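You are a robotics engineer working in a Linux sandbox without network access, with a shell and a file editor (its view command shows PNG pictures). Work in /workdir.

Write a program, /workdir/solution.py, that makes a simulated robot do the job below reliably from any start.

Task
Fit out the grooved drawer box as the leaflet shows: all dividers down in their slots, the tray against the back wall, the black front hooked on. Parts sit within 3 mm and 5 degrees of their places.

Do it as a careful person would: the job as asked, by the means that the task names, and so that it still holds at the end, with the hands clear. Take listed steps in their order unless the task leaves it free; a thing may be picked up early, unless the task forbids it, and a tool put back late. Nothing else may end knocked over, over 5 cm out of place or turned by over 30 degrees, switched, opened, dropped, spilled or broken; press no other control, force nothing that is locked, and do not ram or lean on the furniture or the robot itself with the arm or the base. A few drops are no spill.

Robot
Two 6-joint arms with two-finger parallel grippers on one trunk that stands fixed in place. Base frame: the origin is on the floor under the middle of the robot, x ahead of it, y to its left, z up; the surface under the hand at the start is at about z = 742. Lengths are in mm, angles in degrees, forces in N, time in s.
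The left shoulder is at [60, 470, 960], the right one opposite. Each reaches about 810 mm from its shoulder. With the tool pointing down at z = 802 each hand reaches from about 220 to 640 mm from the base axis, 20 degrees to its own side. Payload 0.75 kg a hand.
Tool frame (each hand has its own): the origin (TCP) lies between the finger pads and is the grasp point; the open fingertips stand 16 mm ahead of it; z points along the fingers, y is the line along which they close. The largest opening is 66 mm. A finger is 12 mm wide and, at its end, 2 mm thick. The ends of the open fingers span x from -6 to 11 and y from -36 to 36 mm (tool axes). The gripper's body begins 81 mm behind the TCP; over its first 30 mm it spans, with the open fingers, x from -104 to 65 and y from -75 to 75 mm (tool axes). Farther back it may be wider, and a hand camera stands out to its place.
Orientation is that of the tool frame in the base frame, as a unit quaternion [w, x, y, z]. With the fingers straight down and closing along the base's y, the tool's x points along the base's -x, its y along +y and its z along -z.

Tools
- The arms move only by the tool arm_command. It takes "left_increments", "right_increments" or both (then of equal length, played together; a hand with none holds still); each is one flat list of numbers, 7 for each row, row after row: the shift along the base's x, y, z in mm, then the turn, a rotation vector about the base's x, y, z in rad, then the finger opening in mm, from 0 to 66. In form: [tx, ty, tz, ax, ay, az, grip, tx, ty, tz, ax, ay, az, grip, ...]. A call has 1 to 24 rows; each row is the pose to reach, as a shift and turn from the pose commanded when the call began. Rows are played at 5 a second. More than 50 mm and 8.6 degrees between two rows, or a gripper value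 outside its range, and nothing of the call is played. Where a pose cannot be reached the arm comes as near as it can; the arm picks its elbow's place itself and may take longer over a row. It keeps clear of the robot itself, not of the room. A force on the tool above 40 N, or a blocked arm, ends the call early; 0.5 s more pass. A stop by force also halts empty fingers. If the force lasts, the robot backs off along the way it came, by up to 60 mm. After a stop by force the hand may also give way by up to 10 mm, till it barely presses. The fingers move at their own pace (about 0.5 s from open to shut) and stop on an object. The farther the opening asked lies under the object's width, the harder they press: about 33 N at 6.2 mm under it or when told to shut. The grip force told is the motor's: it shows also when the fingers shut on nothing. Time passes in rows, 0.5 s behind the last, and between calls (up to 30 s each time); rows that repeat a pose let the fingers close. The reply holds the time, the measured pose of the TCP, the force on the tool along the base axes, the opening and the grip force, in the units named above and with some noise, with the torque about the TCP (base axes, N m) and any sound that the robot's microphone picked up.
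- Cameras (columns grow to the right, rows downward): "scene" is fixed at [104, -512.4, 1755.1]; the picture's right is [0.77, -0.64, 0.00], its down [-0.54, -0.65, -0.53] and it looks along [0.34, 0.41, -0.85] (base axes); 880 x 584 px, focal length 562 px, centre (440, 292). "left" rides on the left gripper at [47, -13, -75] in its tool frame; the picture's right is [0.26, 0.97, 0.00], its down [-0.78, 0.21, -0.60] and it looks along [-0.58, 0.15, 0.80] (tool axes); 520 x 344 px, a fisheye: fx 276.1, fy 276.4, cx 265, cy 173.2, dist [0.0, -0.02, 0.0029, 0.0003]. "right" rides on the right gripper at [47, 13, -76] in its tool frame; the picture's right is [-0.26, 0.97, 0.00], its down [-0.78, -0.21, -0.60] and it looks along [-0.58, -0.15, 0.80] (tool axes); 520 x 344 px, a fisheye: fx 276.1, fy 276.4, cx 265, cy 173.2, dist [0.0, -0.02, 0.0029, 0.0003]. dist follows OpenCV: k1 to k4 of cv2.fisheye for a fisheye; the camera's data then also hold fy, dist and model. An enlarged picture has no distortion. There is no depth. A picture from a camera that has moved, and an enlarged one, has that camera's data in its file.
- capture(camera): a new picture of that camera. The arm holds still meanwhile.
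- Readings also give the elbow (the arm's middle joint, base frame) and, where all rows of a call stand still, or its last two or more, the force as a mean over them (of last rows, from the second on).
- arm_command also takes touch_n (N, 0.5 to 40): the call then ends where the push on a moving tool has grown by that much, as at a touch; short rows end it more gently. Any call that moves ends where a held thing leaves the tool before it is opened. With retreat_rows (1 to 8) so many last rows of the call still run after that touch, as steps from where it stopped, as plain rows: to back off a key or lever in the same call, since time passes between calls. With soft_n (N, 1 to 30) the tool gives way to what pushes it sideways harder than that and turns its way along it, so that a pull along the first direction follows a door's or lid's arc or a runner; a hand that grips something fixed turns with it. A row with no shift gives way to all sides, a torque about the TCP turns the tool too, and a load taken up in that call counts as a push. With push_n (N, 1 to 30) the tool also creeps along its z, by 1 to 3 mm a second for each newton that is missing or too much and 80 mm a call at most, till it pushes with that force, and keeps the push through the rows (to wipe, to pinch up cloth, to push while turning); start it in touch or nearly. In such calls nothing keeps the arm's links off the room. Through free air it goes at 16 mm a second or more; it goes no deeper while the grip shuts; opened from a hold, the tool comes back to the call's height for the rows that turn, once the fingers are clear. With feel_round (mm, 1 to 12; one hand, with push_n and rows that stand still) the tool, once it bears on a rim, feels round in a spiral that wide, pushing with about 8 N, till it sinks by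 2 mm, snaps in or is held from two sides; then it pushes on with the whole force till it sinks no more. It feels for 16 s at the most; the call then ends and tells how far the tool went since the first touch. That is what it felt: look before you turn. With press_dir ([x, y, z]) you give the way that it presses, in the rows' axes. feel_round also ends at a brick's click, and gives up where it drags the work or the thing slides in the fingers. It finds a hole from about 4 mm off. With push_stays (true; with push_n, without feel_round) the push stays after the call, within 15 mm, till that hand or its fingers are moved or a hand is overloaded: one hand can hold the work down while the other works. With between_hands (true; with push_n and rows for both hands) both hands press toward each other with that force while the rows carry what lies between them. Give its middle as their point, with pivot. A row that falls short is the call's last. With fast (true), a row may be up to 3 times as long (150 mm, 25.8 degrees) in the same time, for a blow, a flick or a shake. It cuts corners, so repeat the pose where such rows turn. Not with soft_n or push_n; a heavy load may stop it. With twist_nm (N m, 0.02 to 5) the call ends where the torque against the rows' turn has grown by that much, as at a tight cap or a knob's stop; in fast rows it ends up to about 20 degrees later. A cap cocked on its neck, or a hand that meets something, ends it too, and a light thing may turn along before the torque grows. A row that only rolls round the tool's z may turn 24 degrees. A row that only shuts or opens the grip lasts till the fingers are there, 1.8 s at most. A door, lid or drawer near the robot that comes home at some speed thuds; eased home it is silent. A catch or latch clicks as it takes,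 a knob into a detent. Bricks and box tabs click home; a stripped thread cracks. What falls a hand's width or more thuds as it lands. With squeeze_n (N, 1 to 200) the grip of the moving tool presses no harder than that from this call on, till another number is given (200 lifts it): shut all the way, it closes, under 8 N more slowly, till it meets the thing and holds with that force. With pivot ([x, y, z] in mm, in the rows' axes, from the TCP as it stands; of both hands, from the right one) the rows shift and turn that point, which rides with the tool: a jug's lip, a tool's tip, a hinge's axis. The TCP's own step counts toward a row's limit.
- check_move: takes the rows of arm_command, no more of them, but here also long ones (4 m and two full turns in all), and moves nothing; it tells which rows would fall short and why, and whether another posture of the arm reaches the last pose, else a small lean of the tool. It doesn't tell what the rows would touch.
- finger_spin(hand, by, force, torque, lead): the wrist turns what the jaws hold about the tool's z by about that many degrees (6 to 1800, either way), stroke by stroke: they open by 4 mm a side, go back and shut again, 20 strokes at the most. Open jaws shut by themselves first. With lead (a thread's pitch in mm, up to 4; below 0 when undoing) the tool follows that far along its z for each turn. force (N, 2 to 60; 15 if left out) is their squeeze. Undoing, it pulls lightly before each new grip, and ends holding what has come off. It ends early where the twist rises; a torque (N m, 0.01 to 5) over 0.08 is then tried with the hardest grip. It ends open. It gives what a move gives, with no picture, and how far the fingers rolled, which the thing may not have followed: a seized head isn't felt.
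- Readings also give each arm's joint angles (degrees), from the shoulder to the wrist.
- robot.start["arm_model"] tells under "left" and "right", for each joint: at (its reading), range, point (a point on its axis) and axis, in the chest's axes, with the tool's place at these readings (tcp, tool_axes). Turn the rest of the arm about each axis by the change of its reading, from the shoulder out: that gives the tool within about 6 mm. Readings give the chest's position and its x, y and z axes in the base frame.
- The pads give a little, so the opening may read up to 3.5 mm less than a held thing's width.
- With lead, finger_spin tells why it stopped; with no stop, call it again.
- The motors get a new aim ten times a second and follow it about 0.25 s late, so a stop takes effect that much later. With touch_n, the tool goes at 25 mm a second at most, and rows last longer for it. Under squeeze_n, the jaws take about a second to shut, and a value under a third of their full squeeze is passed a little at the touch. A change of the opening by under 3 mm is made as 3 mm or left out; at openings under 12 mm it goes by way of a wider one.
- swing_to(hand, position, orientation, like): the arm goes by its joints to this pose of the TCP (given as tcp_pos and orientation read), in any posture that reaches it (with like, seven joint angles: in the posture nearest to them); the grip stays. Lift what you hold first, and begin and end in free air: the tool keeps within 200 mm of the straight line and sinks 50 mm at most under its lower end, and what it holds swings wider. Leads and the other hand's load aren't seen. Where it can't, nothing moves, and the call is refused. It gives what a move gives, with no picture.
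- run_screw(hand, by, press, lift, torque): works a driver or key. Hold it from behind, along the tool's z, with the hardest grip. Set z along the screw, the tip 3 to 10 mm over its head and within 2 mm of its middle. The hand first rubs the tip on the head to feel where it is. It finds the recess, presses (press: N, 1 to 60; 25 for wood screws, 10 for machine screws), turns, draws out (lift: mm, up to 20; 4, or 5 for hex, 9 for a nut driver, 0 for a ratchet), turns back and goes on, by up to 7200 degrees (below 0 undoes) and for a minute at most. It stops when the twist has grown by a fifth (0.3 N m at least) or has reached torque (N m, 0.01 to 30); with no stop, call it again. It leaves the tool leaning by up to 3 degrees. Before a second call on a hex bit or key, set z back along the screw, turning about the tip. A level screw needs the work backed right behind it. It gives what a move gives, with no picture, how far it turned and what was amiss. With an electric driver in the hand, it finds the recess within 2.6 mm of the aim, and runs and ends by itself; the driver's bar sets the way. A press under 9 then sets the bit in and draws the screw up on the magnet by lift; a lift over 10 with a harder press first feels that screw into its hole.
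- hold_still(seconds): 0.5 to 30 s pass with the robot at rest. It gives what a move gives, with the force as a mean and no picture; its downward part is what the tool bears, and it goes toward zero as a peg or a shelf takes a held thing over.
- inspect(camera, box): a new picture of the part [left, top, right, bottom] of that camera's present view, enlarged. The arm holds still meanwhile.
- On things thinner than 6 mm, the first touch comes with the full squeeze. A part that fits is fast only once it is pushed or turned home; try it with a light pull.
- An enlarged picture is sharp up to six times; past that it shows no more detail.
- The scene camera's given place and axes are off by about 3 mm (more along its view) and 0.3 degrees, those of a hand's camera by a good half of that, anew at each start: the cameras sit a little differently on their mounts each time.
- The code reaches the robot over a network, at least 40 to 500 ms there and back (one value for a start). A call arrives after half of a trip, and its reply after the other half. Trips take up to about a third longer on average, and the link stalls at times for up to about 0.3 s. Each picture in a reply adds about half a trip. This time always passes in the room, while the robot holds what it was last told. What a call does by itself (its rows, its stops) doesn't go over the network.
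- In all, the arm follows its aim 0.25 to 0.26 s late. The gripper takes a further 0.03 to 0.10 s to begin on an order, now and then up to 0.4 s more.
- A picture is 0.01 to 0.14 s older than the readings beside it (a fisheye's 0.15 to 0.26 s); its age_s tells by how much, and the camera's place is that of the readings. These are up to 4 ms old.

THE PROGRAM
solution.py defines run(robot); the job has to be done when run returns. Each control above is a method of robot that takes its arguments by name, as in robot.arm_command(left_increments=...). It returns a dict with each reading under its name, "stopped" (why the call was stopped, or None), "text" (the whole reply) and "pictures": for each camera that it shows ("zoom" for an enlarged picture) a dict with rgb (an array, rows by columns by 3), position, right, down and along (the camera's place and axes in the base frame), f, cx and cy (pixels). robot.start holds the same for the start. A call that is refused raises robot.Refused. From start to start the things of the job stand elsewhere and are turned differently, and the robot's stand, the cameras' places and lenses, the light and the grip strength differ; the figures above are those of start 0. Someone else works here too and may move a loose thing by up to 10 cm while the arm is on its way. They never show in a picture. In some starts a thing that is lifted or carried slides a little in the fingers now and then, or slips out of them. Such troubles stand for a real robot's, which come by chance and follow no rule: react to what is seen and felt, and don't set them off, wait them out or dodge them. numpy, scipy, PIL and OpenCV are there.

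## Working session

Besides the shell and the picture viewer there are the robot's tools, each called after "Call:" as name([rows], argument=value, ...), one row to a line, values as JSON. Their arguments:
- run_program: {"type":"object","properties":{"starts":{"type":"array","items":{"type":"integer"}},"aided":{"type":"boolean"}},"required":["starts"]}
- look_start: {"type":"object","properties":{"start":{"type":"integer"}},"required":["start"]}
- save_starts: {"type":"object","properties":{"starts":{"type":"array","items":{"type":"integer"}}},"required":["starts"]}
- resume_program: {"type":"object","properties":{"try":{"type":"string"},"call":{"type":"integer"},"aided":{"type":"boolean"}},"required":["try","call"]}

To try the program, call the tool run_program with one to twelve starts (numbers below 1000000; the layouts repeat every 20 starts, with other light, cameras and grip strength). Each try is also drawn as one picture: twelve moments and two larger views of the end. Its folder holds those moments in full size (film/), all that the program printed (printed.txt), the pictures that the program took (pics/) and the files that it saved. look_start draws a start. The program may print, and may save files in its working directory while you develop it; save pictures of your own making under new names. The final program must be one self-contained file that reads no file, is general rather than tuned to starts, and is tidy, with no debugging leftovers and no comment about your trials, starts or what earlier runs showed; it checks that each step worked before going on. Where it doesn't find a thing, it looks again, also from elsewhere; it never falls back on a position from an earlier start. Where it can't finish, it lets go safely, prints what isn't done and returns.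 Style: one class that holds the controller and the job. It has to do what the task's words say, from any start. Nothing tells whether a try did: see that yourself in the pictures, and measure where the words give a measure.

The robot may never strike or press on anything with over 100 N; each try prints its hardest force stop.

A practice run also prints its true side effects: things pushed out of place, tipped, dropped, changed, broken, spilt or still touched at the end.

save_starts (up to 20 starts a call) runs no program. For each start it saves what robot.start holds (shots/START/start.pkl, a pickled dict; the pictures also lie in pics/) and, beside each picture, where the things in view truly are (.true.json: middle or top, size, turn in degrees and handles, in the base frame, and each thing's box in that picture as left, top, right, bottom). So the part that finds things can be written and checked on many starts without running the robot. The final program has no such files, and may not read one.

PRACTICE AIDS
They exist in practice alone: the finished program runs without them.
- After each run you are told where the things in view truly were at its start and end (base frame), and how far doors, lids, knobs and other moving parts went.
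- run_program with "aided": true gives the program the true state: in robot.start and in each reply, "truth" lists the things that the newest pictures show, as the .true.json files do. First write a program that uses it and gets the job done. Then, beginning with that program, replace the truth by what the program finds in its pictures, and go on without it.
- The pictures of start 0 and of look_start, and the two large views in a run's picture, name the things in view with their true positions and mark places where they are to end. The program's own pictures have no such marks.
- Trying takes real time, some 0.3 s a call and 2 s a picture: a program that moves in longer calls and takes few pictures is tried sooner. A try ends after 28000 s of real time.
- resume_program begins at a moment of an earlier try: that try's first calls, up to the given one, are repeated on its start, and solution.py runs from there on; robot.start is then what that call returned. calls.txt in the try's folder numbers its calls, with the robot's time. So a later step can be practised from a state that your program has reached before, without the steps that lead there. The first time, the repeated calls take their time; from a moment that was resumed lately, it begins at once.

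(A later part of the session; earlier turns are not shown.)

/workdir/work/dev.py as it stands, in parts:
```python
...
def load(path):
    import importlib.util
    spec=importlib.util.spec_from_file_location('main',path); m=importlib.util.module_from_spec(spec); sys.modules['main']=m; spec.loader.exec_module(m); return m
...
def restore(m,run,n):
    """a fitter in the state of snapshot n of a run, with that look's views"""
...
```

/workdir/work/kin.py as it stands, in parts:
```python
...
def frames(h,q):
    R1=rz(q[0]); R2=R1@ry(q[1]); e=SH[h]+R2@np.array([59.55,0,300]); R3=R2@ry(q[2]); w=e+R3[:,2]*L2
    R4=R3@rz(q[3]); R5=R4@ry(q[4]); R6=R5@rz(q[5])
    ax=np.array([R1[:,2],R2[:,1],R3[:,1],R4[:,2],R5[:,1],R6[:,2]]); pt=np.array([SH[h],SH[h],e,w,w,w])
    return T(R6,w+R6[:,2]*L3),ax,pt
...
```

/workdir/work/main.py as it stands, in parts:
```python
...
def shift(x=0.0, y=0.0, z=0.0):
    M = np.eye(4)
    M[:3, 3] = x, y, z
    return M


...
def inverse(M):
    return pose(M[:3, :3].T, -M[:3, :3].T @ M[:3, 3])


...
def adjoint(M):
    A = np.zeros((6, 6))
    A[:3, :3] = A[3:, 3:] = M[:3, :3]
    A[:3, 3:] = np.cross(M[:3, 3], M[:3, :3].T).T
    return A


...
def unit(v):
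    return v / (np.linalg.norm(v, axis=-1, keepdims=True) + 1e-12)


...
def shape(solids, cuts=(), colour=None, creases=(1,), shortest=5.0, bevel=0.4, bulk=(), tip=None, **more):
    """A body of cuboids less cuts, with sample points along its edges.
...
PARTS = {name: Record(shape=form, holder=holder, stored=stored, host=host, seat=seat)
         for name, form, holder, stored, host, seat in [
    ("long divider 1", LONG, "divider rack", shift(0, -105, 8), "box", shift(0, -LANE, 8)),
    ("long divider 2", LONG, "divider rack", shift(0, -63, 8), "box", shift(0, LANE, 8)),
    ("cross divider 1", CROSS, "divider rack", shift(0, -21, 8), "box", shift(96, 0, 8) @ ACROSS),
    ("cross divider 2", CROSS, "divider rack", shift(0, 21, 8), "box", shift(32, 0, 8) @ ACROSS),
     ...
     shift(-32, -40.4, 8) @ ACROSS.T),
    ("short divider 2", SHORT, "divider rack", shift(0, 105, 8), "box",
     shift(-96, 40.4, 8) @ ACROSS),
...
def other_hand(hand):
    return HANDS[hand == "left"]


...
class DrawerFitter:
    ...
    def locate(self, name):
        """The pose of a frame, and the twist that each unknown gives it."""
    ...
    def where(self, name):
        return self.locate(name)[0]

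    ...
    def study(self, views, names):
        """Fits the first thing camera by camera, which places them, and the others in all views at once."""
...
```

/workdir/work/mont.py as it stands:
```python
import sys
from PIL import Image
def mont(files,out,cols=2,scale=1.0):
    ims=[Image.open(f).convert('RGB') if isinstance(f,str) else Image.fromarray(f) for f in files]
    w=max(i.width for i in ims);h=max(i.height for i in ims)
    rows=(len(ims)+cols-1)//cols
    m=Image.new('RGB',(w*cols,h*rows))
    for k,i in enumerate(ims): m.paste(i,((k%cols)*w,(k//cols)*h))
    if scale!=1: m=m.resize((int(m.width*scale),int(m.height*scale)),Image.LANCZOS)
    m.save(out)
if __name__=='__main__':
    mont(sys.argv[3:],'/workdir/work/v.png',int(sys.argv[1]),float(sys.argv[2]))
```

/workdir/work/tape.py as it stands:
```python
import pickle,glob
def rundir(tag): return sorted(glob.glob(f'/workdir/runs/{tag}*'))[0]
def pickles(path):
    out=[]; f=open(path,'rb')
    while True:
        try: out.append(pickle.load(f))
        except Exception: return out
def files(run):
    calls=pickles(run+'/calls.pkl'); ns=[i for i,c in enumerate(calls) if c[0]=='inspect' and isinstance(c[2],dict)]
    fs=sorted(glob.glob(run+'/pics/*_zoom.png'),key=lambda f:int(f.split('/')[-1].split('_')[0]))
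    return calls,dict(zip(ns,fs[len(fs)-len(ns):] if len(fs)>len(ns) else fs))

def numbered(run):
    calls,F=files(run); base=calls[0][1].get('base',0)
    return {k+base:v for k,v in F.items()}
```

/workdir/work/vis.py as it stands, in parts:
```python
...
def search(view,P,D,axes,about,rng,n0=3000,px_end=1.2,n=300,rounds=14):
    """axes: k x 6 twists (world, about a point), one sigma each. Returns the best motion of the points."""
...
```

View /workdir/work/v.png

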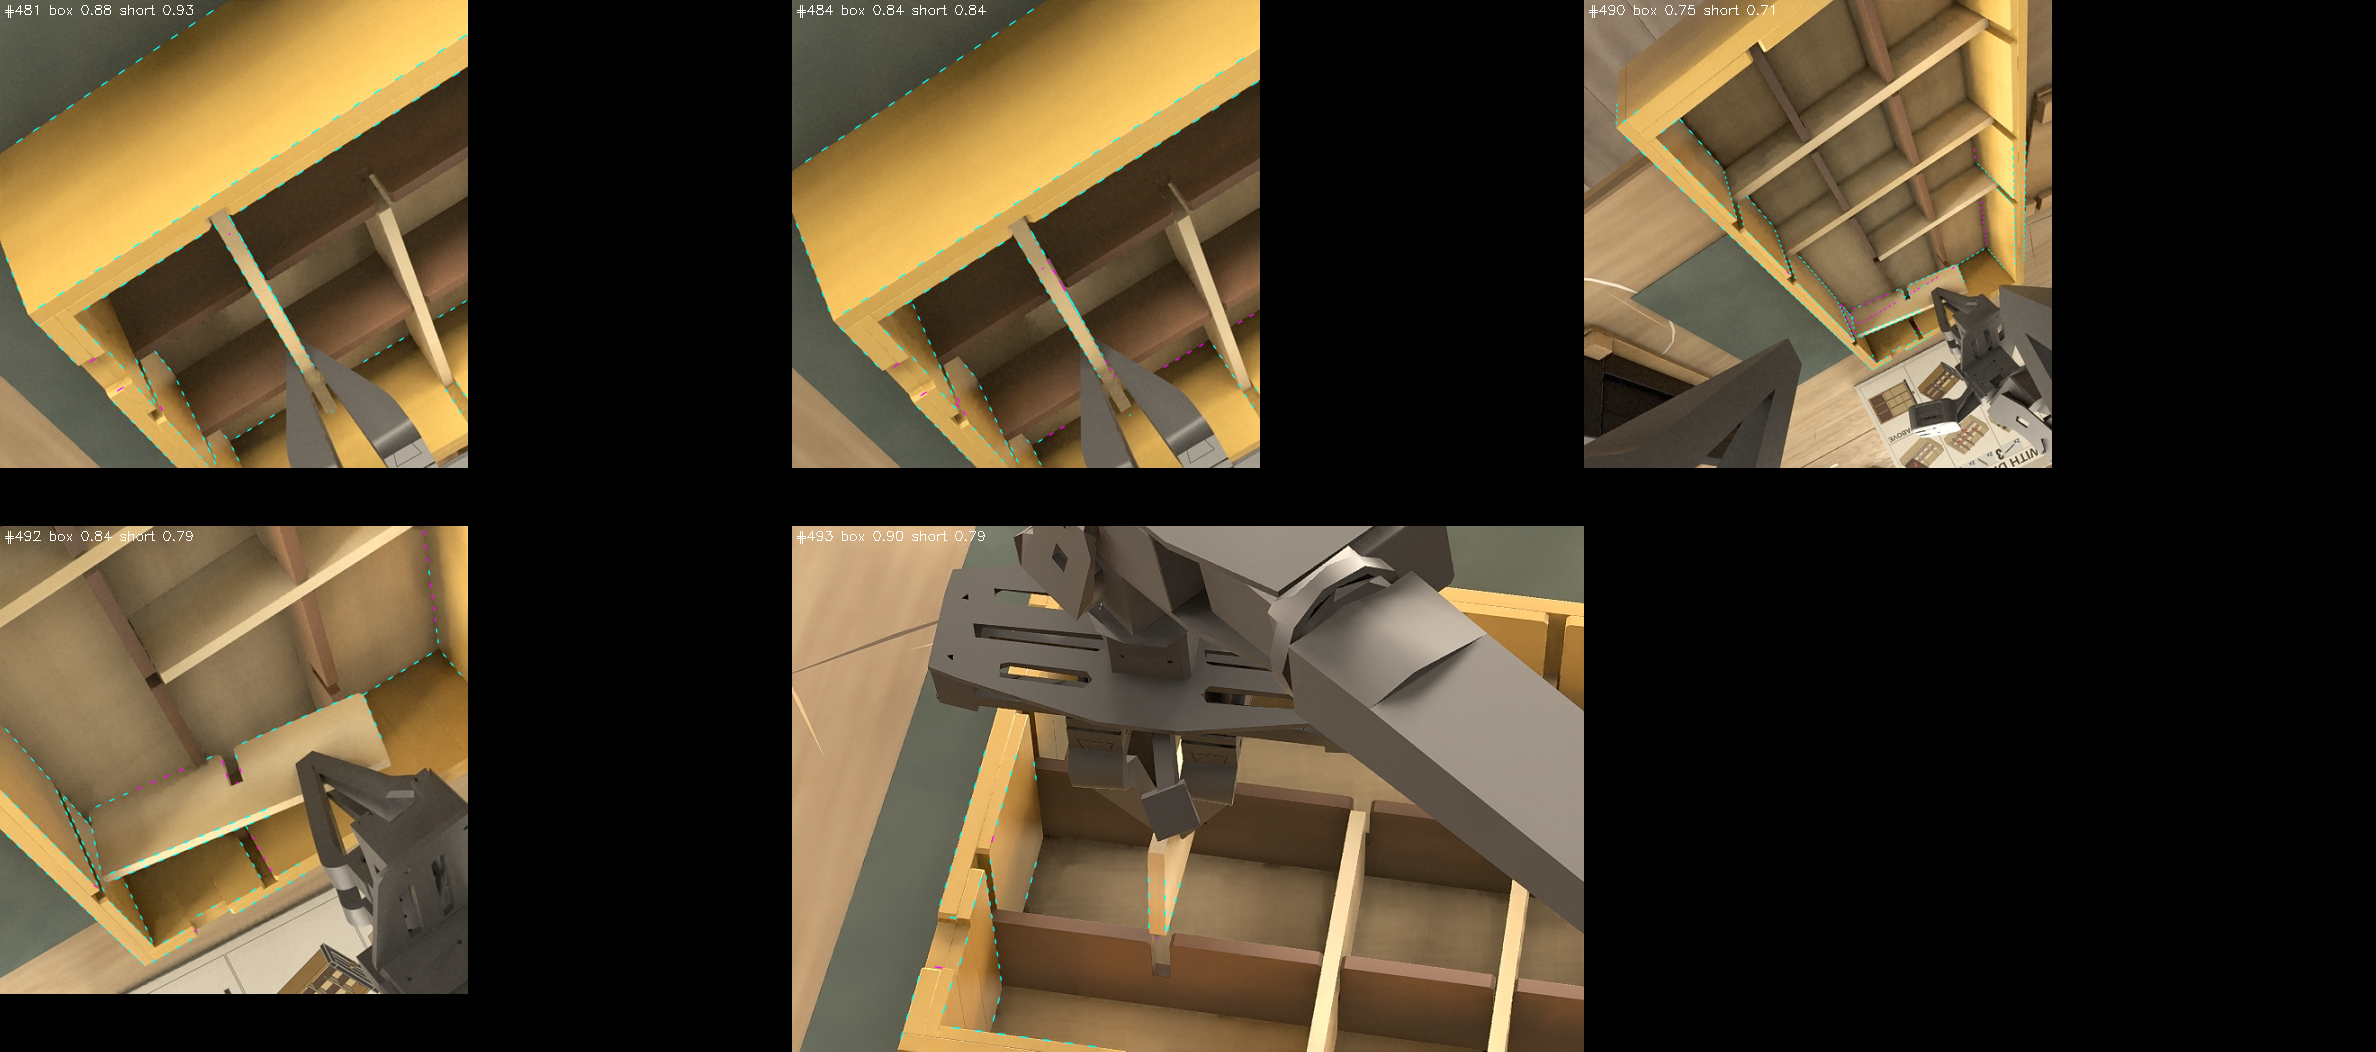

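```bash
cd /workdir/work; sed -n '/place short divider 2/,/\[473\] ends/p' ../runs/023_start104/log.txt | grep -v "box:\|rack" | cut -c1-150 | sed 's/short divider 2//'; python3 fits.py 023_start104 $(sed -n '/insert short divider 2/,/\[473\] ends/p' ../runs/023_start104/log.txt | grep -o "#[0-9]*" | tr -d '#' | sort -nu | head -6) -s 0.8
```

```text
[402 t757] place 
[402 t757] pick 
[403 t760] travel left [464. 462. 881.] True
    #407s #408l : 0.83 n84 d[ 0. -0. -0.][ 0.  0. -0.]
      side  2.0
    #412l : 0.84 n62 d[ 0.  0. -0.][ 0. -0. -0.]
      side  3.3
    [413] settle True [ 1.2 -0.7  3. ] [-0.16 -0.38  0.09] F[-2.2, -0.5, -1.7]
    [415] settle True [ 0.5 -0.7  0.9] [-0.01 -0.09 -0.41] F[1.8, -0.7, -3.9]
    [416] jaws left 4.9 31.6N
   pick -> left 1.0s
[417 t792] insert  left
[417 t792] travel left [495.  55. 896.]
[417 t792] travel right [ 262. -564. 1020.]
[424 t826] watch right  False
[424 t826] travel right [ 504. -230. 1080.]
    #428r : 0.82 n58 d[0.6 1.1 0.6][ 0.2 -0.6  0. ]
    #428r  wide: 0.85 n58 d[4.2 1.1 3.3][ 0.2 -1.5 -0. ]
      side  3.5
    #430r : 0.71 n58 d[ 0.8 -0.   0.8][-0.  -0.1  0.1]
    #430r  wide: 0.76 n58 d[ 8.3 -0.1  4. ][ 0.2 -3.8  0. ]
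      side  4.0
    [431] ends  [  0.9   1.3 106.2] [  0.9   1.  108.1] roll 0.1 grip [-35.2  -0.5  23.3] p19.3 r-0.2 y0.0 F[2.8, -2.0, -0.2]
[431 t846] hover  left (0, 0.0)
    #433r : 0.88 n58 d[ 0.  -0.1  0.2][-0.1 -0.2 -0. ]
    #433r  wide: 0.92 n61 d[ 1.3 -0.1  3.7][-0.2  1.1 -0.1]
      side  4.1
    [434] ends  [-0.3  0.8 85.8] [-0.3 -0.6 86. ] roll 0.0 grip [-35.1  -0.5  23.2] p19.1 r-0.1 y0.0 F[4.4, -3.8, -0.6]
[434 t850] watch right  True
[434 t850] travel right [300.   7. 980.]
    #439r : 0.81 n56 d[-0.9 -0.1 -0.9][-0.   0.3 -0. ]
    #439r  wide: 0.82 n56 d[-0.9 -0.3 -1. ][-0.4  0.5 -0.1]
      side  6.9
    #441r : 0.81 n56 d[-0.4  0.2 -0.5][ 0.   0.5 -0.1]
    #441r  wide: 0.90 n56 d[-0.5  0.3 -0.5][0.1 0.9 0.1]
      side  10.3
    [442] ends  [-1.   0.2 86.3] [-1.  -1.5 84. ] roll 0.1 grip [-34.4  -0.5  23.6] p20.2 r-0.2 y0.0 F[1.0, -0.9, -0.3]
[442 t874] hover  left (0.0, 0.0)
[442 t874] pass_level  left 77 (0.0, 0.0)
      [443] run-up [ 0.2  0.1 78.9] [ 0.2 -1.3 79. ]
      [444] run-up [-0.5 -0.6 78.3] [-0.5 -0.1 77.9]
      [445] run-up [-0.6 -0.5 78.8] [-0.6 -0.2 78.4]
      [446] run-up [-0.7  0.  78. ] [-0.7  0.4 77.6]
      [447] run-up [-1.2 -0.3 81.2] [-1.2 -0.8 80.7]
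      [448] run-up [-0.   0.4 82. ] [-0. -0. 82.]
      [449] read [ 0.7  1.3 72.9] [ 0.7  0.8 74.1]
    #450r : 0.90 n56 d[ 0.3 -0.1  0.4][-0.  -0.6 -0.1]
    #450r  wide: 0.90 n56 d[ 0.3 -0.1  0.5][-0.  -0.6 -0.2]
      side  13.5
    [451] ends  [ 1.5  1.4 72.6] [ 1.4  1.2 74.9] roll 0.2 grip [-34.4  -0.5  23.6] p19.7 r-0.2 y-0.1 F[-5.7, 4.7, 0.0]
[452 t894] watch right  True
[452 t894] travel right [ 505. -229. 1050.]
    #456r : 0.74 n57 d[ 0.  -0.2 -0. ][ 0.  -0.1 -0. ]
    #456r  wide: 0.86 n60 d[ 7.3 -0.2  4. ][ 0.1 -1.  -0. ]
      side  13.6
    #458r : 0.75 n60 d[3.2 0.  2.3][ 0.1 -0.4  0.1]
    #458r  wide: 0.81 n65 d[ 8.8 -0.1 10.5][0.4 1.4 0.1]
      side  13.4
    [459] ends  [10.  -0.1 82.1] [ 9.9  0.1 86.4] roll 0.2 grip [-44.3  -0.3  18.3] p18.3 r-0.4 y-0.1 F[0.0, -0.7, -1.6]
[459 t916] hover  left (np.float64(-0.4), 0.0)
    #461r : 0.67 n60 d[ 0.1 -0.4  0.1][-0.2 -0.1 -0. ]
    #461r  wide: 0.74 n59 d[-2.2 -0.4  0.1][-0.4 -1.7 -0. ]
      side  13.4
    [462] ends  [-2.7 -1.5 79.8] [-2.7 -0.8 78.5] roll -0.9 grip [-44.4  -0.2  18.3] p18.2 r-0.2 y-0.0 F[3.2, -2.2, -3.0]
      [464] read [-0.1 -0.3 86.4] [-0.1  0.2 86.1]
    #465r : 0.69 n63 d[0.2 0.  0.1][ 0.1 -0.1  0.1]
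    #465r  wide: 0.74 n64 d[ 1.6 -0.1  6. ][0.3 0.2 0.1]
      side  13.4
    [466] ends  [-0.4  0.1 87. ] [-0.4  0.7 86.9] roll 0.1 grip [-44.5  -0.2  18.2] p18.1 r-0.3 y-0.0 F[-2.3, 1.3, -3.8]
[466 t925] pass_level  left 77 (np.float64(-0.4), 0.0)
      [467] run-up [ 0.3 -0.2 82.5] [ 0.3  0.  83.5]
      [468] run-up [ 0.2  0.9 86.2] [ 0.2  0.6 86.8]
      [469] run-up [ 0.4  0.1 83.1] [ 0.4 -0.5 83.7]
      [470] run-up [-0.4 -0.  80.7] [-0.4  0.8 80.9]
      [471] read [-1.3 -1.5 68.3] [-1.3 -2.2 67.7]
    #472r : 0.90 n58 d[ 0.1 -0.1  0.6][-0.1  0.  -0.1]
    #472r  wide: 0.92 n58 d[ 2.4 -0.1  2.2][-0.1 -0.3 -0.2]
      side  13.4
    [473] ends  [-0.5 -1.4 69.2] [-0.5 -2.2 68.8] roll -0.4 grip [-44.8  -0.2  17.7] p18.1 r-0.1 y-0.1 F[-3.9, 2.5, -1.8]
```

View /workdir/work/v.png

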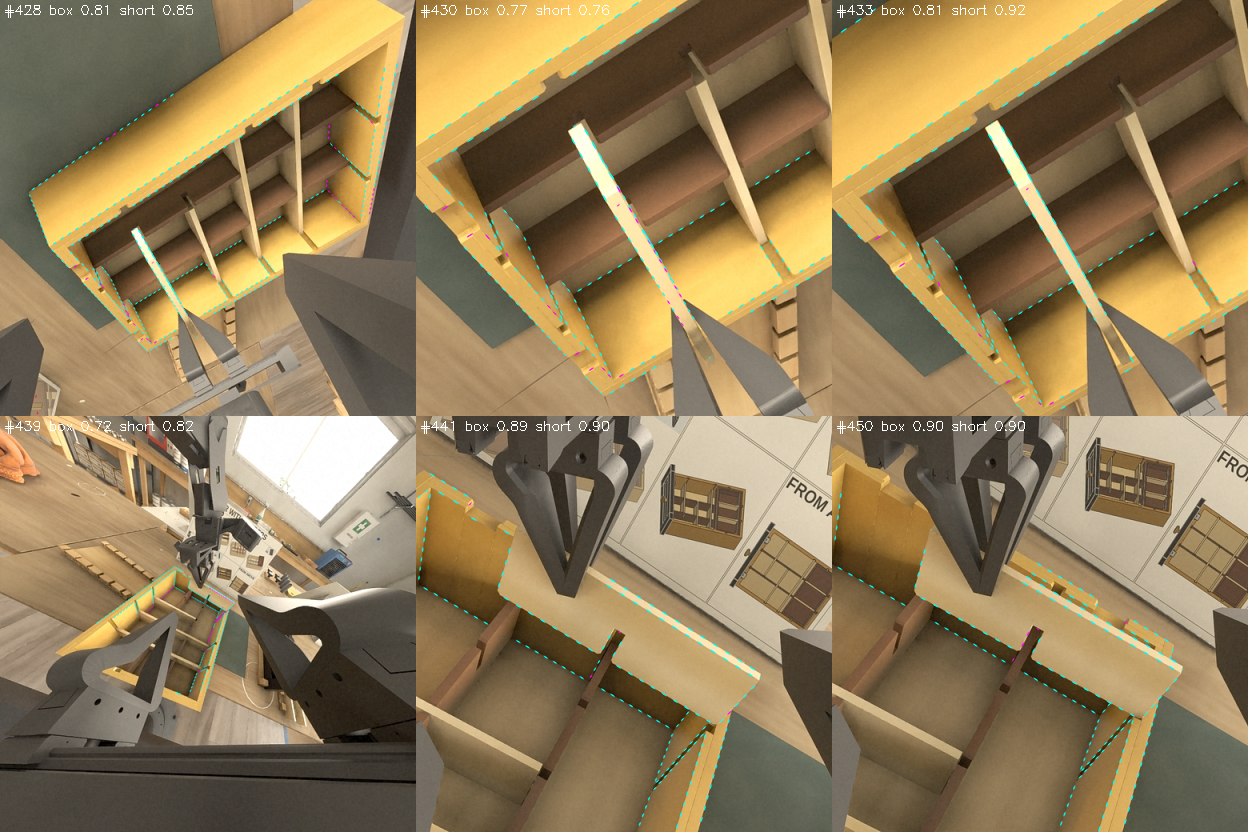

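```bash
cd /workdir/work; cat > q2.py <<'E'
import sys,dev,glob,re,pickle,numpy as np,tape
from types import SimpleNamespace as R
m=dev.load('main.py')
for tag in sys.argv[1:]:
  run=tape.rundir(tag); last=None
  for n in sorted(int(re.search(r's(\d+)',p.split('/')[-1])[1]) for p in glob.glob(run+'/fits/s*.pkl')):
    S=pickle.load(open(f'{run}/fits/s{n}.pkl','rb')); name=S['names'][-1]
    if n==0 or S['frames'][name]['parent'] not in m.HANDS: continue
    f,views,names=dev.restore(m,tag,n); f.rest=lambda:None; f.study(views,names)
    (M,J),(H,K)=f.locate(name),f.locate(m.PARTS[name].host); s=[]
    for t in m.PARTS[name].shape.tips:
        G=(m.adjoint(m.inverse(M@m.shift(*t)))@(J-K))[:3]; s.append(np.sqrt(np.diag(G@f.cov@G.T)))
    s=np.max(s,0); e=f.where(m.other_hand(f.frames[name].parent)+' camera')[:3,3]-M[:3,3]
    if name!=last: print('\n',tag,name,end=': ')
    last=name; print(f"{n}{''.join(v.camera[0] for v in views)} {s[0]:.1f}/{s[1]:.1f}/{s[2]:.1f} a{abs(m.unit(e)@M[:3,1]):.1f}",end=', ',flush=True)
E
(python3 q2.py 023_start104 > o1 2>&1 &); python3 q2.py 023_start109 > o2 2>&1; cat o1 o2
```

```text
 023_start104 long divider 1: 97r 0.5/1.5/1.5 a0.6, 99rrs 0.1/0.2/0.3 a0.7, 104rrs 0.1/0.2/0.2 a0.6, 110rrs 0.1/0.3/0.2 a0.6, 115rrs 0.1/0.2/0.2 a0.6, 120rrs 0.2/0.2/0.3 a0.6, 125rrs 0.2/0.2/0.3 a0.6, 130rrs 0.2/0.2/0.3 a0.6, 135rrs 0.2/0.3/0.3 a0.6, 
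 023_start104 long divider 2: 160r 0.3/1.0/1.3 a0.5, 162rrs 0.1/0.2/0.2 a0.5, 167rrs 0.1/0.2/0.2 a0.5, 173rrs 0.1/0.2/0.2 a0.5, 178rrs 0.1/0.2/0.2 a0.5, 183rrs 0.2/0.2/0.2 a0.5, 188rrs 0.2/0.2/0.2 a0.5, 193rrs 0.2/0.2/0.3 a0.4, 198rrs 0.2/0.4/0.3 a0.4, 
 023_start104 cross divider 1: 229r 0.3/1.3/1.1 a0.8, 231rrs 0.1/0.3/0.3 a0.8, 236rrs 0.1/0.3/0.3 a0.7, 242rrs 0.1/0.3/0.4 a0.7, 247rrs 0.2/0.4/0.4 a0.7, 252rrs 0.2/0.4/0.5 a0.7, 257rrs 0.3/0.5/0.6 a0.7, 262rrs 0.3/0.6/0.8 a0.7, 267rrs 0.4/0.7/0.9 a0.7, 
 023_start104 cross divider 2: 293r 0.3/1.6/1.1 a0.8, 295rrs 0.1/0.4/0.3 a0.8, 300rrs 0.1/0.3/0.3 a0.8, 307rrs 0.1/0.4/0.3 a0.8, 312rrs 0.2/0.4/0.4 a0.8, 317rrs 0.2/0.4/0.4 a0.8, 322rrs 0.3/0.5/0.5 a0.7, 327rrs 0.3/0.6/0.6 a0.7, 332rrs 0.3/0.7/0.7 a0.7, 
 023_start104 short divider 1: 358r 0.4/1.5/1.3 a0.8, 360rs 0.2/0.7/0.6 a0.8, 364rs 0.2/0.6/0.5 a0.7, 370r 0.3/0.3/0.4 a0.4, 372rs 0.3/0.3/0.3 a0.4, 379r 0.7/0.6/0.8 a0.4, 382r 0.8/0.6/1.0 a0.3, 385r 0.9/0.7/1.1 a0.3, 388r 1.0/0.8/1.2 a0.3, 391r 1.1/1.0/1.5 a0.3, 394r 1.2/1.2/1.6 a0.3, 397r 1.3/1.5/1.8 a0.3, 
 023_start104 short divider 2: 428r 2.5/0.4/2.7 a0.0, 430r 2.4/0.3/2.5 a0.0, 433r 2.1/0.2/2.4 a0.0, 439r 0.7/0.3/0.9 a0.8, 441r 0.2/0.9/0.8 a0.8, 450r 0.2/1.0/0.8 a0.7, 456r 4.1/0.4/4.1 a0.0, 458r 2.2/0.3/2.0 a0.0, 461r 2.1/0.2/2.0 a0.0, 465r 2.1/0.3/2.0 a0.0, 472r 2.0/0.2/1.8 a0.0, 475r 2.0/0.3/1.9 a0.0, 478r 2.0/0.3/1.9 a0.0, 481r 2.0/0.3/5.3 a0.0, 484r 5.9/0.3/4.6 a0.0, 490r 0.5/1.3/1.3 a0.7, 492rs 0.2/0.7/0.6 a0.8, 
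 023_start109 long divider 1: 104r 0.4/1.5/1.4 a0.7, 106rrs 0.2/0.3/0.3 a0.7, 111rrs 0.2/0.3/0.3 a0.7, 118rrs 0.2/0.3/0.4 a0.7, 125rrs 0.2/0.3/0.4 a0.7, 130rrs 0.2/0.4/0.4 a0.7, 135rrs 0.2/0.4/0.5 a0.6, 140rrs 0.2/0.5/0.6 a0.6, 145rrs 0.2/0.6/0.7 a0.6, 
 023_start109 long divider 2: 170r 0.6/2.6/1.9 a0.8, 172rrs 0.2/0.3/0.3 a0.8, 177rrs 0.2/0.3/0.3 a0.8, 189rrs 0.2/0.4/0.3 a0.8, 194rrs 0.2/0.3/0.3 a0.8, 199rrs 0.2/0.4/0.4 a0.7, 204rrs 0.2/0.4/0.4 a0.7, 209rrs 0.2/0.5/0.5 a0.7, 214rrs 0.2/0.6/0.6 a0.7, 219rrs 0.2/0.6/0.6 a0.7, 
 023_start109 cross divider 1: 246r 2.0/0.9/3.9 a0.1, 248rs 0.1/0.4/0.4 a0.0, 252rs 0.1/0.4/0.4 a0.0, 263rs 0.1/0.5/0.4 a0.0, 271r 0.5/1.0/1.6 a0.5, 273rrs 0.1/0.4/0.5 a0.5, 279rrs 0.1/0.4/0.4 a0.5, 285rrs 0.1/0.4/0.4 a0.5, 290rrs 0.1/0.4/0.4 a0.5, 295rrs 0.1/0.4/0.4 a0.5, 300rrs 0.2/0.4/0.4 a0.5, 305rrs 0.3/0.4/0.5 a0.4, 310rrs 0.3/0.5/0.6 a0.4, 315rrs 0.3/0.5/0.7 a0.4, 320rrs 0.6/0.5/0.7 a0.4, 
 023_start109 cross divider 2: 346r 0.5/1.6/1.7 a0.6, 348rrs 0.1/0.6/0.5 a0.6, 353rrs 0.1/0.5/0.4 a0.6, 362rrs 0.1/0.5/0.4 a0.6, 367rrs 0.1/0.5/0.5 a0.6, 372rrs 0.2/0.6/0.5 a0.5, 377rrs 0.3/0.6/0.6 a0.5, 382rrs 0.3/0.6/0.6 a0.5, 387rrs 0.3/0.6/0.6 a0.5, 392rrs 0.4/1.2/0.9 a0.5, 
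 023_start109 short divider 1: 419r 0.4/1.0/1.8 a0.4, 421rs 0.1/0.5/0.4 a0.4, 425rs 0.1/0.5/0.4 a0.4, 434rs 0.1/0.5/0.4 a0.4, 438rs 0.1/0.6/0.4 a0.4, 442rs 0.1/0.6/0.5 a0.4, 446rs 0.2/0.6/0.5 a0.4, 450rs 0.2/0.6/0.5 a0.4, 454rs 0.2/0.7/0.7 a0.3, 
 023_start109 short divider 2: 479r 1.2/1.8/1.8 a0.6, 481rs 0.2/0.6/0.5 a0.6, 485rs 0.1/0.4/0.4 a0.6, 491rs 0.1/0.4/0.4 a0.6, 495rs 0.2/0.5/0.4 a0.5, 499rs 0.2/0.5/0.4 a0.5, 503rs 0.2/0.5/0.5 a0.5, 507rs 0.2/0.6/0.5 a0.5, 511rs 0.2/0.7/0.6 a0.5, 
 023_start109 tray: 603l 1.0/0.8/1.3 a0.1, 605lls 0.2/0.2/0.3 a0.1, 610lls 0.2/0.2/0.3 a0.1, 617lls 0.3/0.2/0.4 a0.1, 622lls 0.2/0.2/0.4 a0.1, 627lls 0.2/0.2/0.4 a0.1, 632lls 0.2/0.2/0.4 a0.1, 
 023_start109 tray divider 1: 659l 0.9/2.0/2.1 a0.7, 661ls 0.2/0.3/0.4 a0.7, 665ls 0.1/0.3/0.3 a0.7, 673ls 0.2/0.4/0.5 a0.6, 677ls 0.3/0.4/0.6 a0.6, 
 023_start109 tray divider 2: 705l 0.6/1.8/1.7 a0.8, 707ls 0.1/0.3/0.3 a0.8, 711ls 0.1/0.3/0.2 a0.7, 716ls 0.2/0.3/0.3 a0.8, 721ls 0.2/0.3/0.3 a0.7, 725ls 0.2/0.3/0.3 a0.7, 729ls 0.4/0.4/0.4 a0.7, 
 023_start109 front: 756l 0.9/1.2/1.2 a0.6, 758lls 0.3/0.4/0.4 a0.6, 763lls 0.2/0.4/0.4 a0.6, 770lls 0.2/0.4/0.4 a0.5, 775lls 0.2/0.4/0.4 a0.5, 780lls 0.2/0.3/0.4 a0.5, 
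```

```bash
cd /workdir/work; for s in 107 108; do grep -B4 -A6 "STOPPED" ../runs/023_start$s/log.txt | grep -v "^    #\| \[1. 1" | cut -c1-200; grep "seek ->" ../runs/023_start$s/log.txt; echo ======; done
```

```text
    [66] settle True [-0.5  0.5 -2.6] [ 0.23 -0.04 -0.12] F[-0.3, -0.7, -0.8]
    [67] settle True [-0.7  0.1 -0.3] [-0.15  0.13 -0.12] F[-5.6, 8.7, -1.5]
STOPPED 68 arm_command stopped in row 3 (left hand): the force on the tool passed its limit at 40 N (the readings are from after the stop); the commanded pose is now the measured one
    [69] jaws left 12.8 28.2N
    [74] settle True [-0.6 -0.7 -0.7] [-0.08  0.11  0.01] F[5.1, 2.7, -1.4]
    [75] settle True [-0.2 -1.   0.2] [-0.21  0.23 -0.09] F[-8.0, -3.5, -1.0]
--
    [278] settle True [1.3 0.4 0.8] [-0.03 -0.13 -0.13] F[2.1, -0.3, -1.2]
    [280] settle True [ 0.2  0.3 -0.2] [0.14 0.05 0.23] F[-1.4, 0.4, -3.3]
    [281] jaws left 5.0 28.0N
STOPPED 282 arm_command stopped in row 9 (left hand): the held thing left the tool; the commanded pose is now the measured one
[284 t622] anchor left
[286 t626] seek cross divider 1
[287 t628] travel left [ 295.  371. 1207.]
[289 t639] travel right [ 278.  169. 1075.]
--
    [309] settle True [ 1.7 -0.8  1.6] [ 0.13 -0.32  0.21] F[7.2, -2.9, -1.9]
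    [310] settle True [-0.1  0.5  0.8] [ 0.08 -0.02  0.23] F[-0.6, 0.8, -0.8]
    [311] jaws left 5.0 28.1N
STOPPED 312 arm_command stopped in row 5 (left hand): the held thing left the tool; the commanded pose is now the measured one
[314 t692] anchor left
[316 t696] seek cross divider 1
[317 t698] travel left [ 442.  328. 1115.]
[319 t708] travel right [ 213.  116. 1159.]
   seek -> divider rack False [464. 299. 769.] tilt 0 truth cross divider [466.0, 299.0, 769.0] 0 3.0s
   seek -> divider rack False [463. 299. 769.] tilt 0 truth cross divider [466.0, 299.0, 769.0] 0 3.1s
======
    [331] settle True [ 0.4 -0.1  1.6] [-0.06 -0.22 -0.02] F[4.2, -0.7, -1.3]
    [333] settle True [0.3 0.2 1.2] [ 0.01 -0.1  -0.07] F[0.3, -0.3, -1.7]
    [334] jaws left 4.9 26.8N
STOPPED 335 arm_command stopped in row 5 (left hand): the held thing left the tool; the commanded pose is now the measured one
[337 t690] anchor left
[339 t694] seek cross divider 2
[340 t696] travel left [ 431.  425. 1191.]
[342 t705] travel right [ 452.   39. 1071.]
   seek -> divider rack False [490. 378. 769.] tilt 0 truth cross divider [485.0, 380.0, 769.0] 0 2.8s
======
```

```bash
cd /workdir/work; ls; wc -l src/*.py; cat src/5_motion.py
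```

```text
X16.pkl
X3.pkl
__pycache__
a1.py
a2.py
a3.py
a4.py
a5.py
a6.py
a7.py
c1.py
c2.py
cal16.pkl
cal3.pkl
cam.py
cases.py
chk.py
crop.py
dev.py
drops.py
e1.py
e2.py
e3.py
e4.py
e5.py
e6.py
e7.py
e8.py
ed.py
exp.py
ff.py
fits
fits.py
g1.py
g2.py
g3.py
g4.py
g5.py
hist.py
kin.py
m0.png
m1.png
m2.png
m3.png
m4.png
main.py
mont.py
moved.py
o1
o2
plot.py
pv.py
q1.py
q2.py
reach.py
s1.py
s2.py
sagfit.py
sol_dev.py
sol_drop.py
sol_survey.py
src
src_018
src_022
t1.py
t2.py
t3.py
t4.py
t5.py
tape.py
tr.py
v.png
v16.png
v3.png
vis.py
   172 src/1_geometry.py
   263 src/2_things.py
   254 src/3_pictures.py
   165 src/4_state.py
   173 src/5_motion.py
   402 src/6_look.py
   217 src/7a_plan.py
   289 src/7b_job.py
    54 src/8_end.py
  1989 total
    # ------------------------------------------------------------ moving

    @staticmethod
    def read_tool(reply, hand):
        w, x, y, z = reply[hand + "_orientation"]
        return pose(Rotation.from_quat([x, y, z, w]).as_matrix(), reply[hand + "_tcp_pos"])

    def note(self, reply):
        """Takes in a reply's readings. The farther a hand went, the less its local error holds."""
        for hand, arm in self.arms.items():
            tool = self.read_tool(reply, hand)
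            step = difference(tool, forward(hand, arm.q))
            arm.q, arm.opening = joints(hand, tool), reply[hand + "_opening"]
            arm.posture = reply[hand + "_joint angles"]
            keep = np.exp(-0.005 - np.linalg.norm(step[:3]) / 250 - np.linalg.norm(step[3:]) / 0.8)
            frame = self.frames[hand]
            frame.local = between(np.eye(4), frame.local, keep)
            self.transform(hand, keep * np.eye(len(self.cov))[frame.at])
            self.loosen(hand, (1 - keep ** 2) * ARM_SLACK)
        return not reply["stopped"]

    def rest(self, seconds=0.5):
        self.note(self.robot.hold_still(seconds=seconds))
        self.check_loads()

    def check_loads(self):
        """Fingers that have shut on a part have lost it: that interrupts the step at hand."""
        for hand, arm in self.arms.items():
            name = self.held(hand)
            if name and arm.opening < 2:
                self.attach(name, None)
                raise InterruptedError(hand)

    def anchor(self, hand):
        """After a stop the commanded pose is unknown: sets it anew, where the hand is."""
        arm = self.arms[hand]
        arm.command = forward(hand, arm.q - arm.sag)
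        x, y, z, w = Rotation.from_matrix(arm.command[:3, :3]).as_quat().tolist()
        try:
            arm.adrift = not self.note(self.robot.swing_to(
                hand=hand, position=arm.command[:3, 3].tolist(), orientation=[w, x, y, z], like=arm.posture))
        except self.robot.Refused:
            pass

    def play(self, rows):
        """Sends rows of commanded joint angles, equally many for each hand; False if stopped."""
        for first in range(0, len(next(iter(rows.values()))), 24):
            increments = {}
            for hand, path in rows.items():
                arm = self.arms[hand]
                tools = [forward(hand, q) for q in path[first:first + 24]]
                increments[hand + "_increments"] = [
                    float(v) for M in tools for v in (*difference(M, arm.command), arm.grip)]
                arm.command = tools[-1]
            if not self.note(self.robot.arm_command(**increments)):
                for hand in rows:
                    arm = self.arms[hand]
                    arm.command, arm.adrift, arm.onward = forward(hand, arm.q - arm.sag), True, None
                self.rest()
                return False
            self.check_loads()
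        return True

    def aim(self, hand, tools):
        """The joint readings at which the tool truly has these poses."""
        base, offsets, slack = (self.frames[hand + part].local for part in (" base", " joints", ""))
        return joints(hand, inverse(base) @ tools @ inverse(slack)) - offsets

    def follow(self, paths, learn=True, pause=True):
        """Goes through joint readings, leading each joint by its friction while it has to move.

        Without a pause, the joints stay under their lead, and the next path goes on from this one.
        """
        rows, ways = {}, {}
        for hand, path in paths.items():
            arm = self.arms[hand]
            if arm.adrift:
                self.anchor(hand)
            way, idle, rows[hand] = np.zeros(6), np.zeros(6), []
            last = arm.q if arm.onward is None else arm.onward
            for q in [*path, path[-1], path[-1]][:len(path) + 2 * pause]:
                moved = np.abs(q - last) > LEAST_STEP
                way, last = np.where(moved, np.sign(q - last), way), np.where(moved, q, last)
                idle = (idle + 1) * ~moved
                rows[hand].append(q - arm.sag + way * arm.friction * (idle < 3))
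            rows[hand].append(path[-1] - arm.sag if pause else rows[hand][-1])
            ways[hand], arm.onward = way, None if pause else path[-1]
        if not self.play(rows):
            return False
        for hand, way in ways.items() if learn else ():
            arm = self.arms[hand]
            short = (paths[hand][-1] - arm.q) * np.abs(way)
            usual = np.clip(short, -0.35 * DEG, 0.35 * DEG)
            arm.friction = np.clip(arm.friction + 0.15 * usual * way, 0.4 * FRICTION, 2 * FRICTION)
            arm.sag = np.clip(arm.sag - 0.2 * usual - 0.8 * (short - usual),
                              SAG - 2 * FRICTION, SAG + 2.5 * FRICTION)
        return True

    def glide(self, hand, goal, pace=8.0, learn=True):
        """Moves the tool straight to a pose, by so many mm a row."""
        start = self.where(hand)
        way = difference(goal, start)
        count = int(max(np.linalg.norm(way[:3]), 200 * np.linalg.norm(way[3:])) / pace) + 1
        tools = np.array([between(start, goal, k / count) for k in range(1, count + 1)])
        return self.follow({hand: self.aim(hand, tools)}, learn)

    def settle(self, hand, goal, tolerance, points=FINGERTIP[None, :3, 3], tries=5):
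        """Corrects in free air until points of the tool are that near their places, sideways."""
        for _ in range(tries):
            miss = np.abs(carry(self.where(hand), points) - carry(goal, points))
            if np.hypot(miss[:, 0], miss[:, 1]).max() < tolerance and miss[:, 2].max() < 2 * tolerance:
                return True
            self.glide(hand, goal)
        return False

    def jaws(self, hand, opening):
        arm = self.arms[hand]
        if abs(arm.grip - opening) >= 3:
            arm.grip = float(opening)
            self.play({hand: [joints(hand, arm.command)] * 3})
        return arm.opening

    def route(self, hand, goal):
        """The joint path to a pose that is short and keeps clear, and its least gap on the way."""
        start, solid, routes = self.where(hand), self.obstacles(hand), []
        for lift, reach in [(0, 600), *product((40, 80, 130, 200), (590, 520, 440))]:
            stops = [start, raised(hand, start, lift, reach), raised(hand, goal, lift, reach), goal]
            stops = self.aim(hand, np.array(stops))
            path = [stops[0]]
            for a, b in zip(stops, stops[1:]):
                count = int(np.abs((b - a) * [18, 18, 12, 9, 9, 9]).sum() * 0.9) + 1
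                path += [a + (b - a) * k / count for k in range(1, count + 1)]
            tools = np.array([self.frames[hand + " base"].local
                              @ forward(hand, q + self.frames[hand + " joints"].local) for q in path])
            gaps = self.clearance(hand, tools, solid)
            ends = np.minimum(*(np.linalg.norm(tools[:, :3, 3] - end[:3, 3], axis=1) * 0.5 + edge
                                for end, edge in ((start, gaps[0]), (goal, gaps[-1]))))
            lack = np.maximum(np.minimum(ends, 35) - gaps, 0).max()
            routes.append((len(path) + 3 * lack, lack, path[1:]))
            if lack == 0 and not lift:
                break
        return min(routes, key=lambda option: option[0])[1:]

    def travel(self, hand, goal, make_way=True):
        """Takes the hand through free air to a pose; an empty other hand makes way."""
        other = other_hand(hand)
        for _ in range(3):
            path = self.route(hand, goal)[1]
            gaps = self.clearance(hand, np.array([forward(hand, q) for q in path]), self.arm_solids(other))
            if make_way and self.arms[other].grip > 0 and min(gaps[-1], gaps.min() + max(43 - gaps[0], 0)) < 40:
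                self.travel(other, self.parking(other), make_way=False)
                path = self.route(hand, goal)[1]
            if self.follow({hand: path}, learn=False):
                if np.abs(self.arms[hand].q - path[-1]).max() < 4 * DEG:
                    return True
                self.arms[hand].adrift = True
        return False

    def parking(self, hand):
        """A pose off the table in which the arm hides the least from the scene camera."""
        out = np.sign(SHOULDER[hand][1])
        table = np.array(list(product(range(300, 701, 50), range(-600, 601, 60), [780.0])))
        options = []
        for waist, lean in product((-75, -45, 25, 55, 85), (-25, 10)):
            tool = forward(hand, np.array([out * waist, lean, 100 - lean, 0, 80, 0]) * DEG)
            tool = shift(z=1020 - tool[2, 3]) @ tool
            shade = hidden(self.where("scene")[:3, 3], table, self.arm_solids(hand, tool, 15)).sum()
            options.append((shade + (8 if waist < 0 else 0) + abs(waist - 40) / 30, tool))
        return min(options, key=lambda option: option[0])[1]

    def park(self, hand):
        self.travel(hand, self.parking(hand))
```

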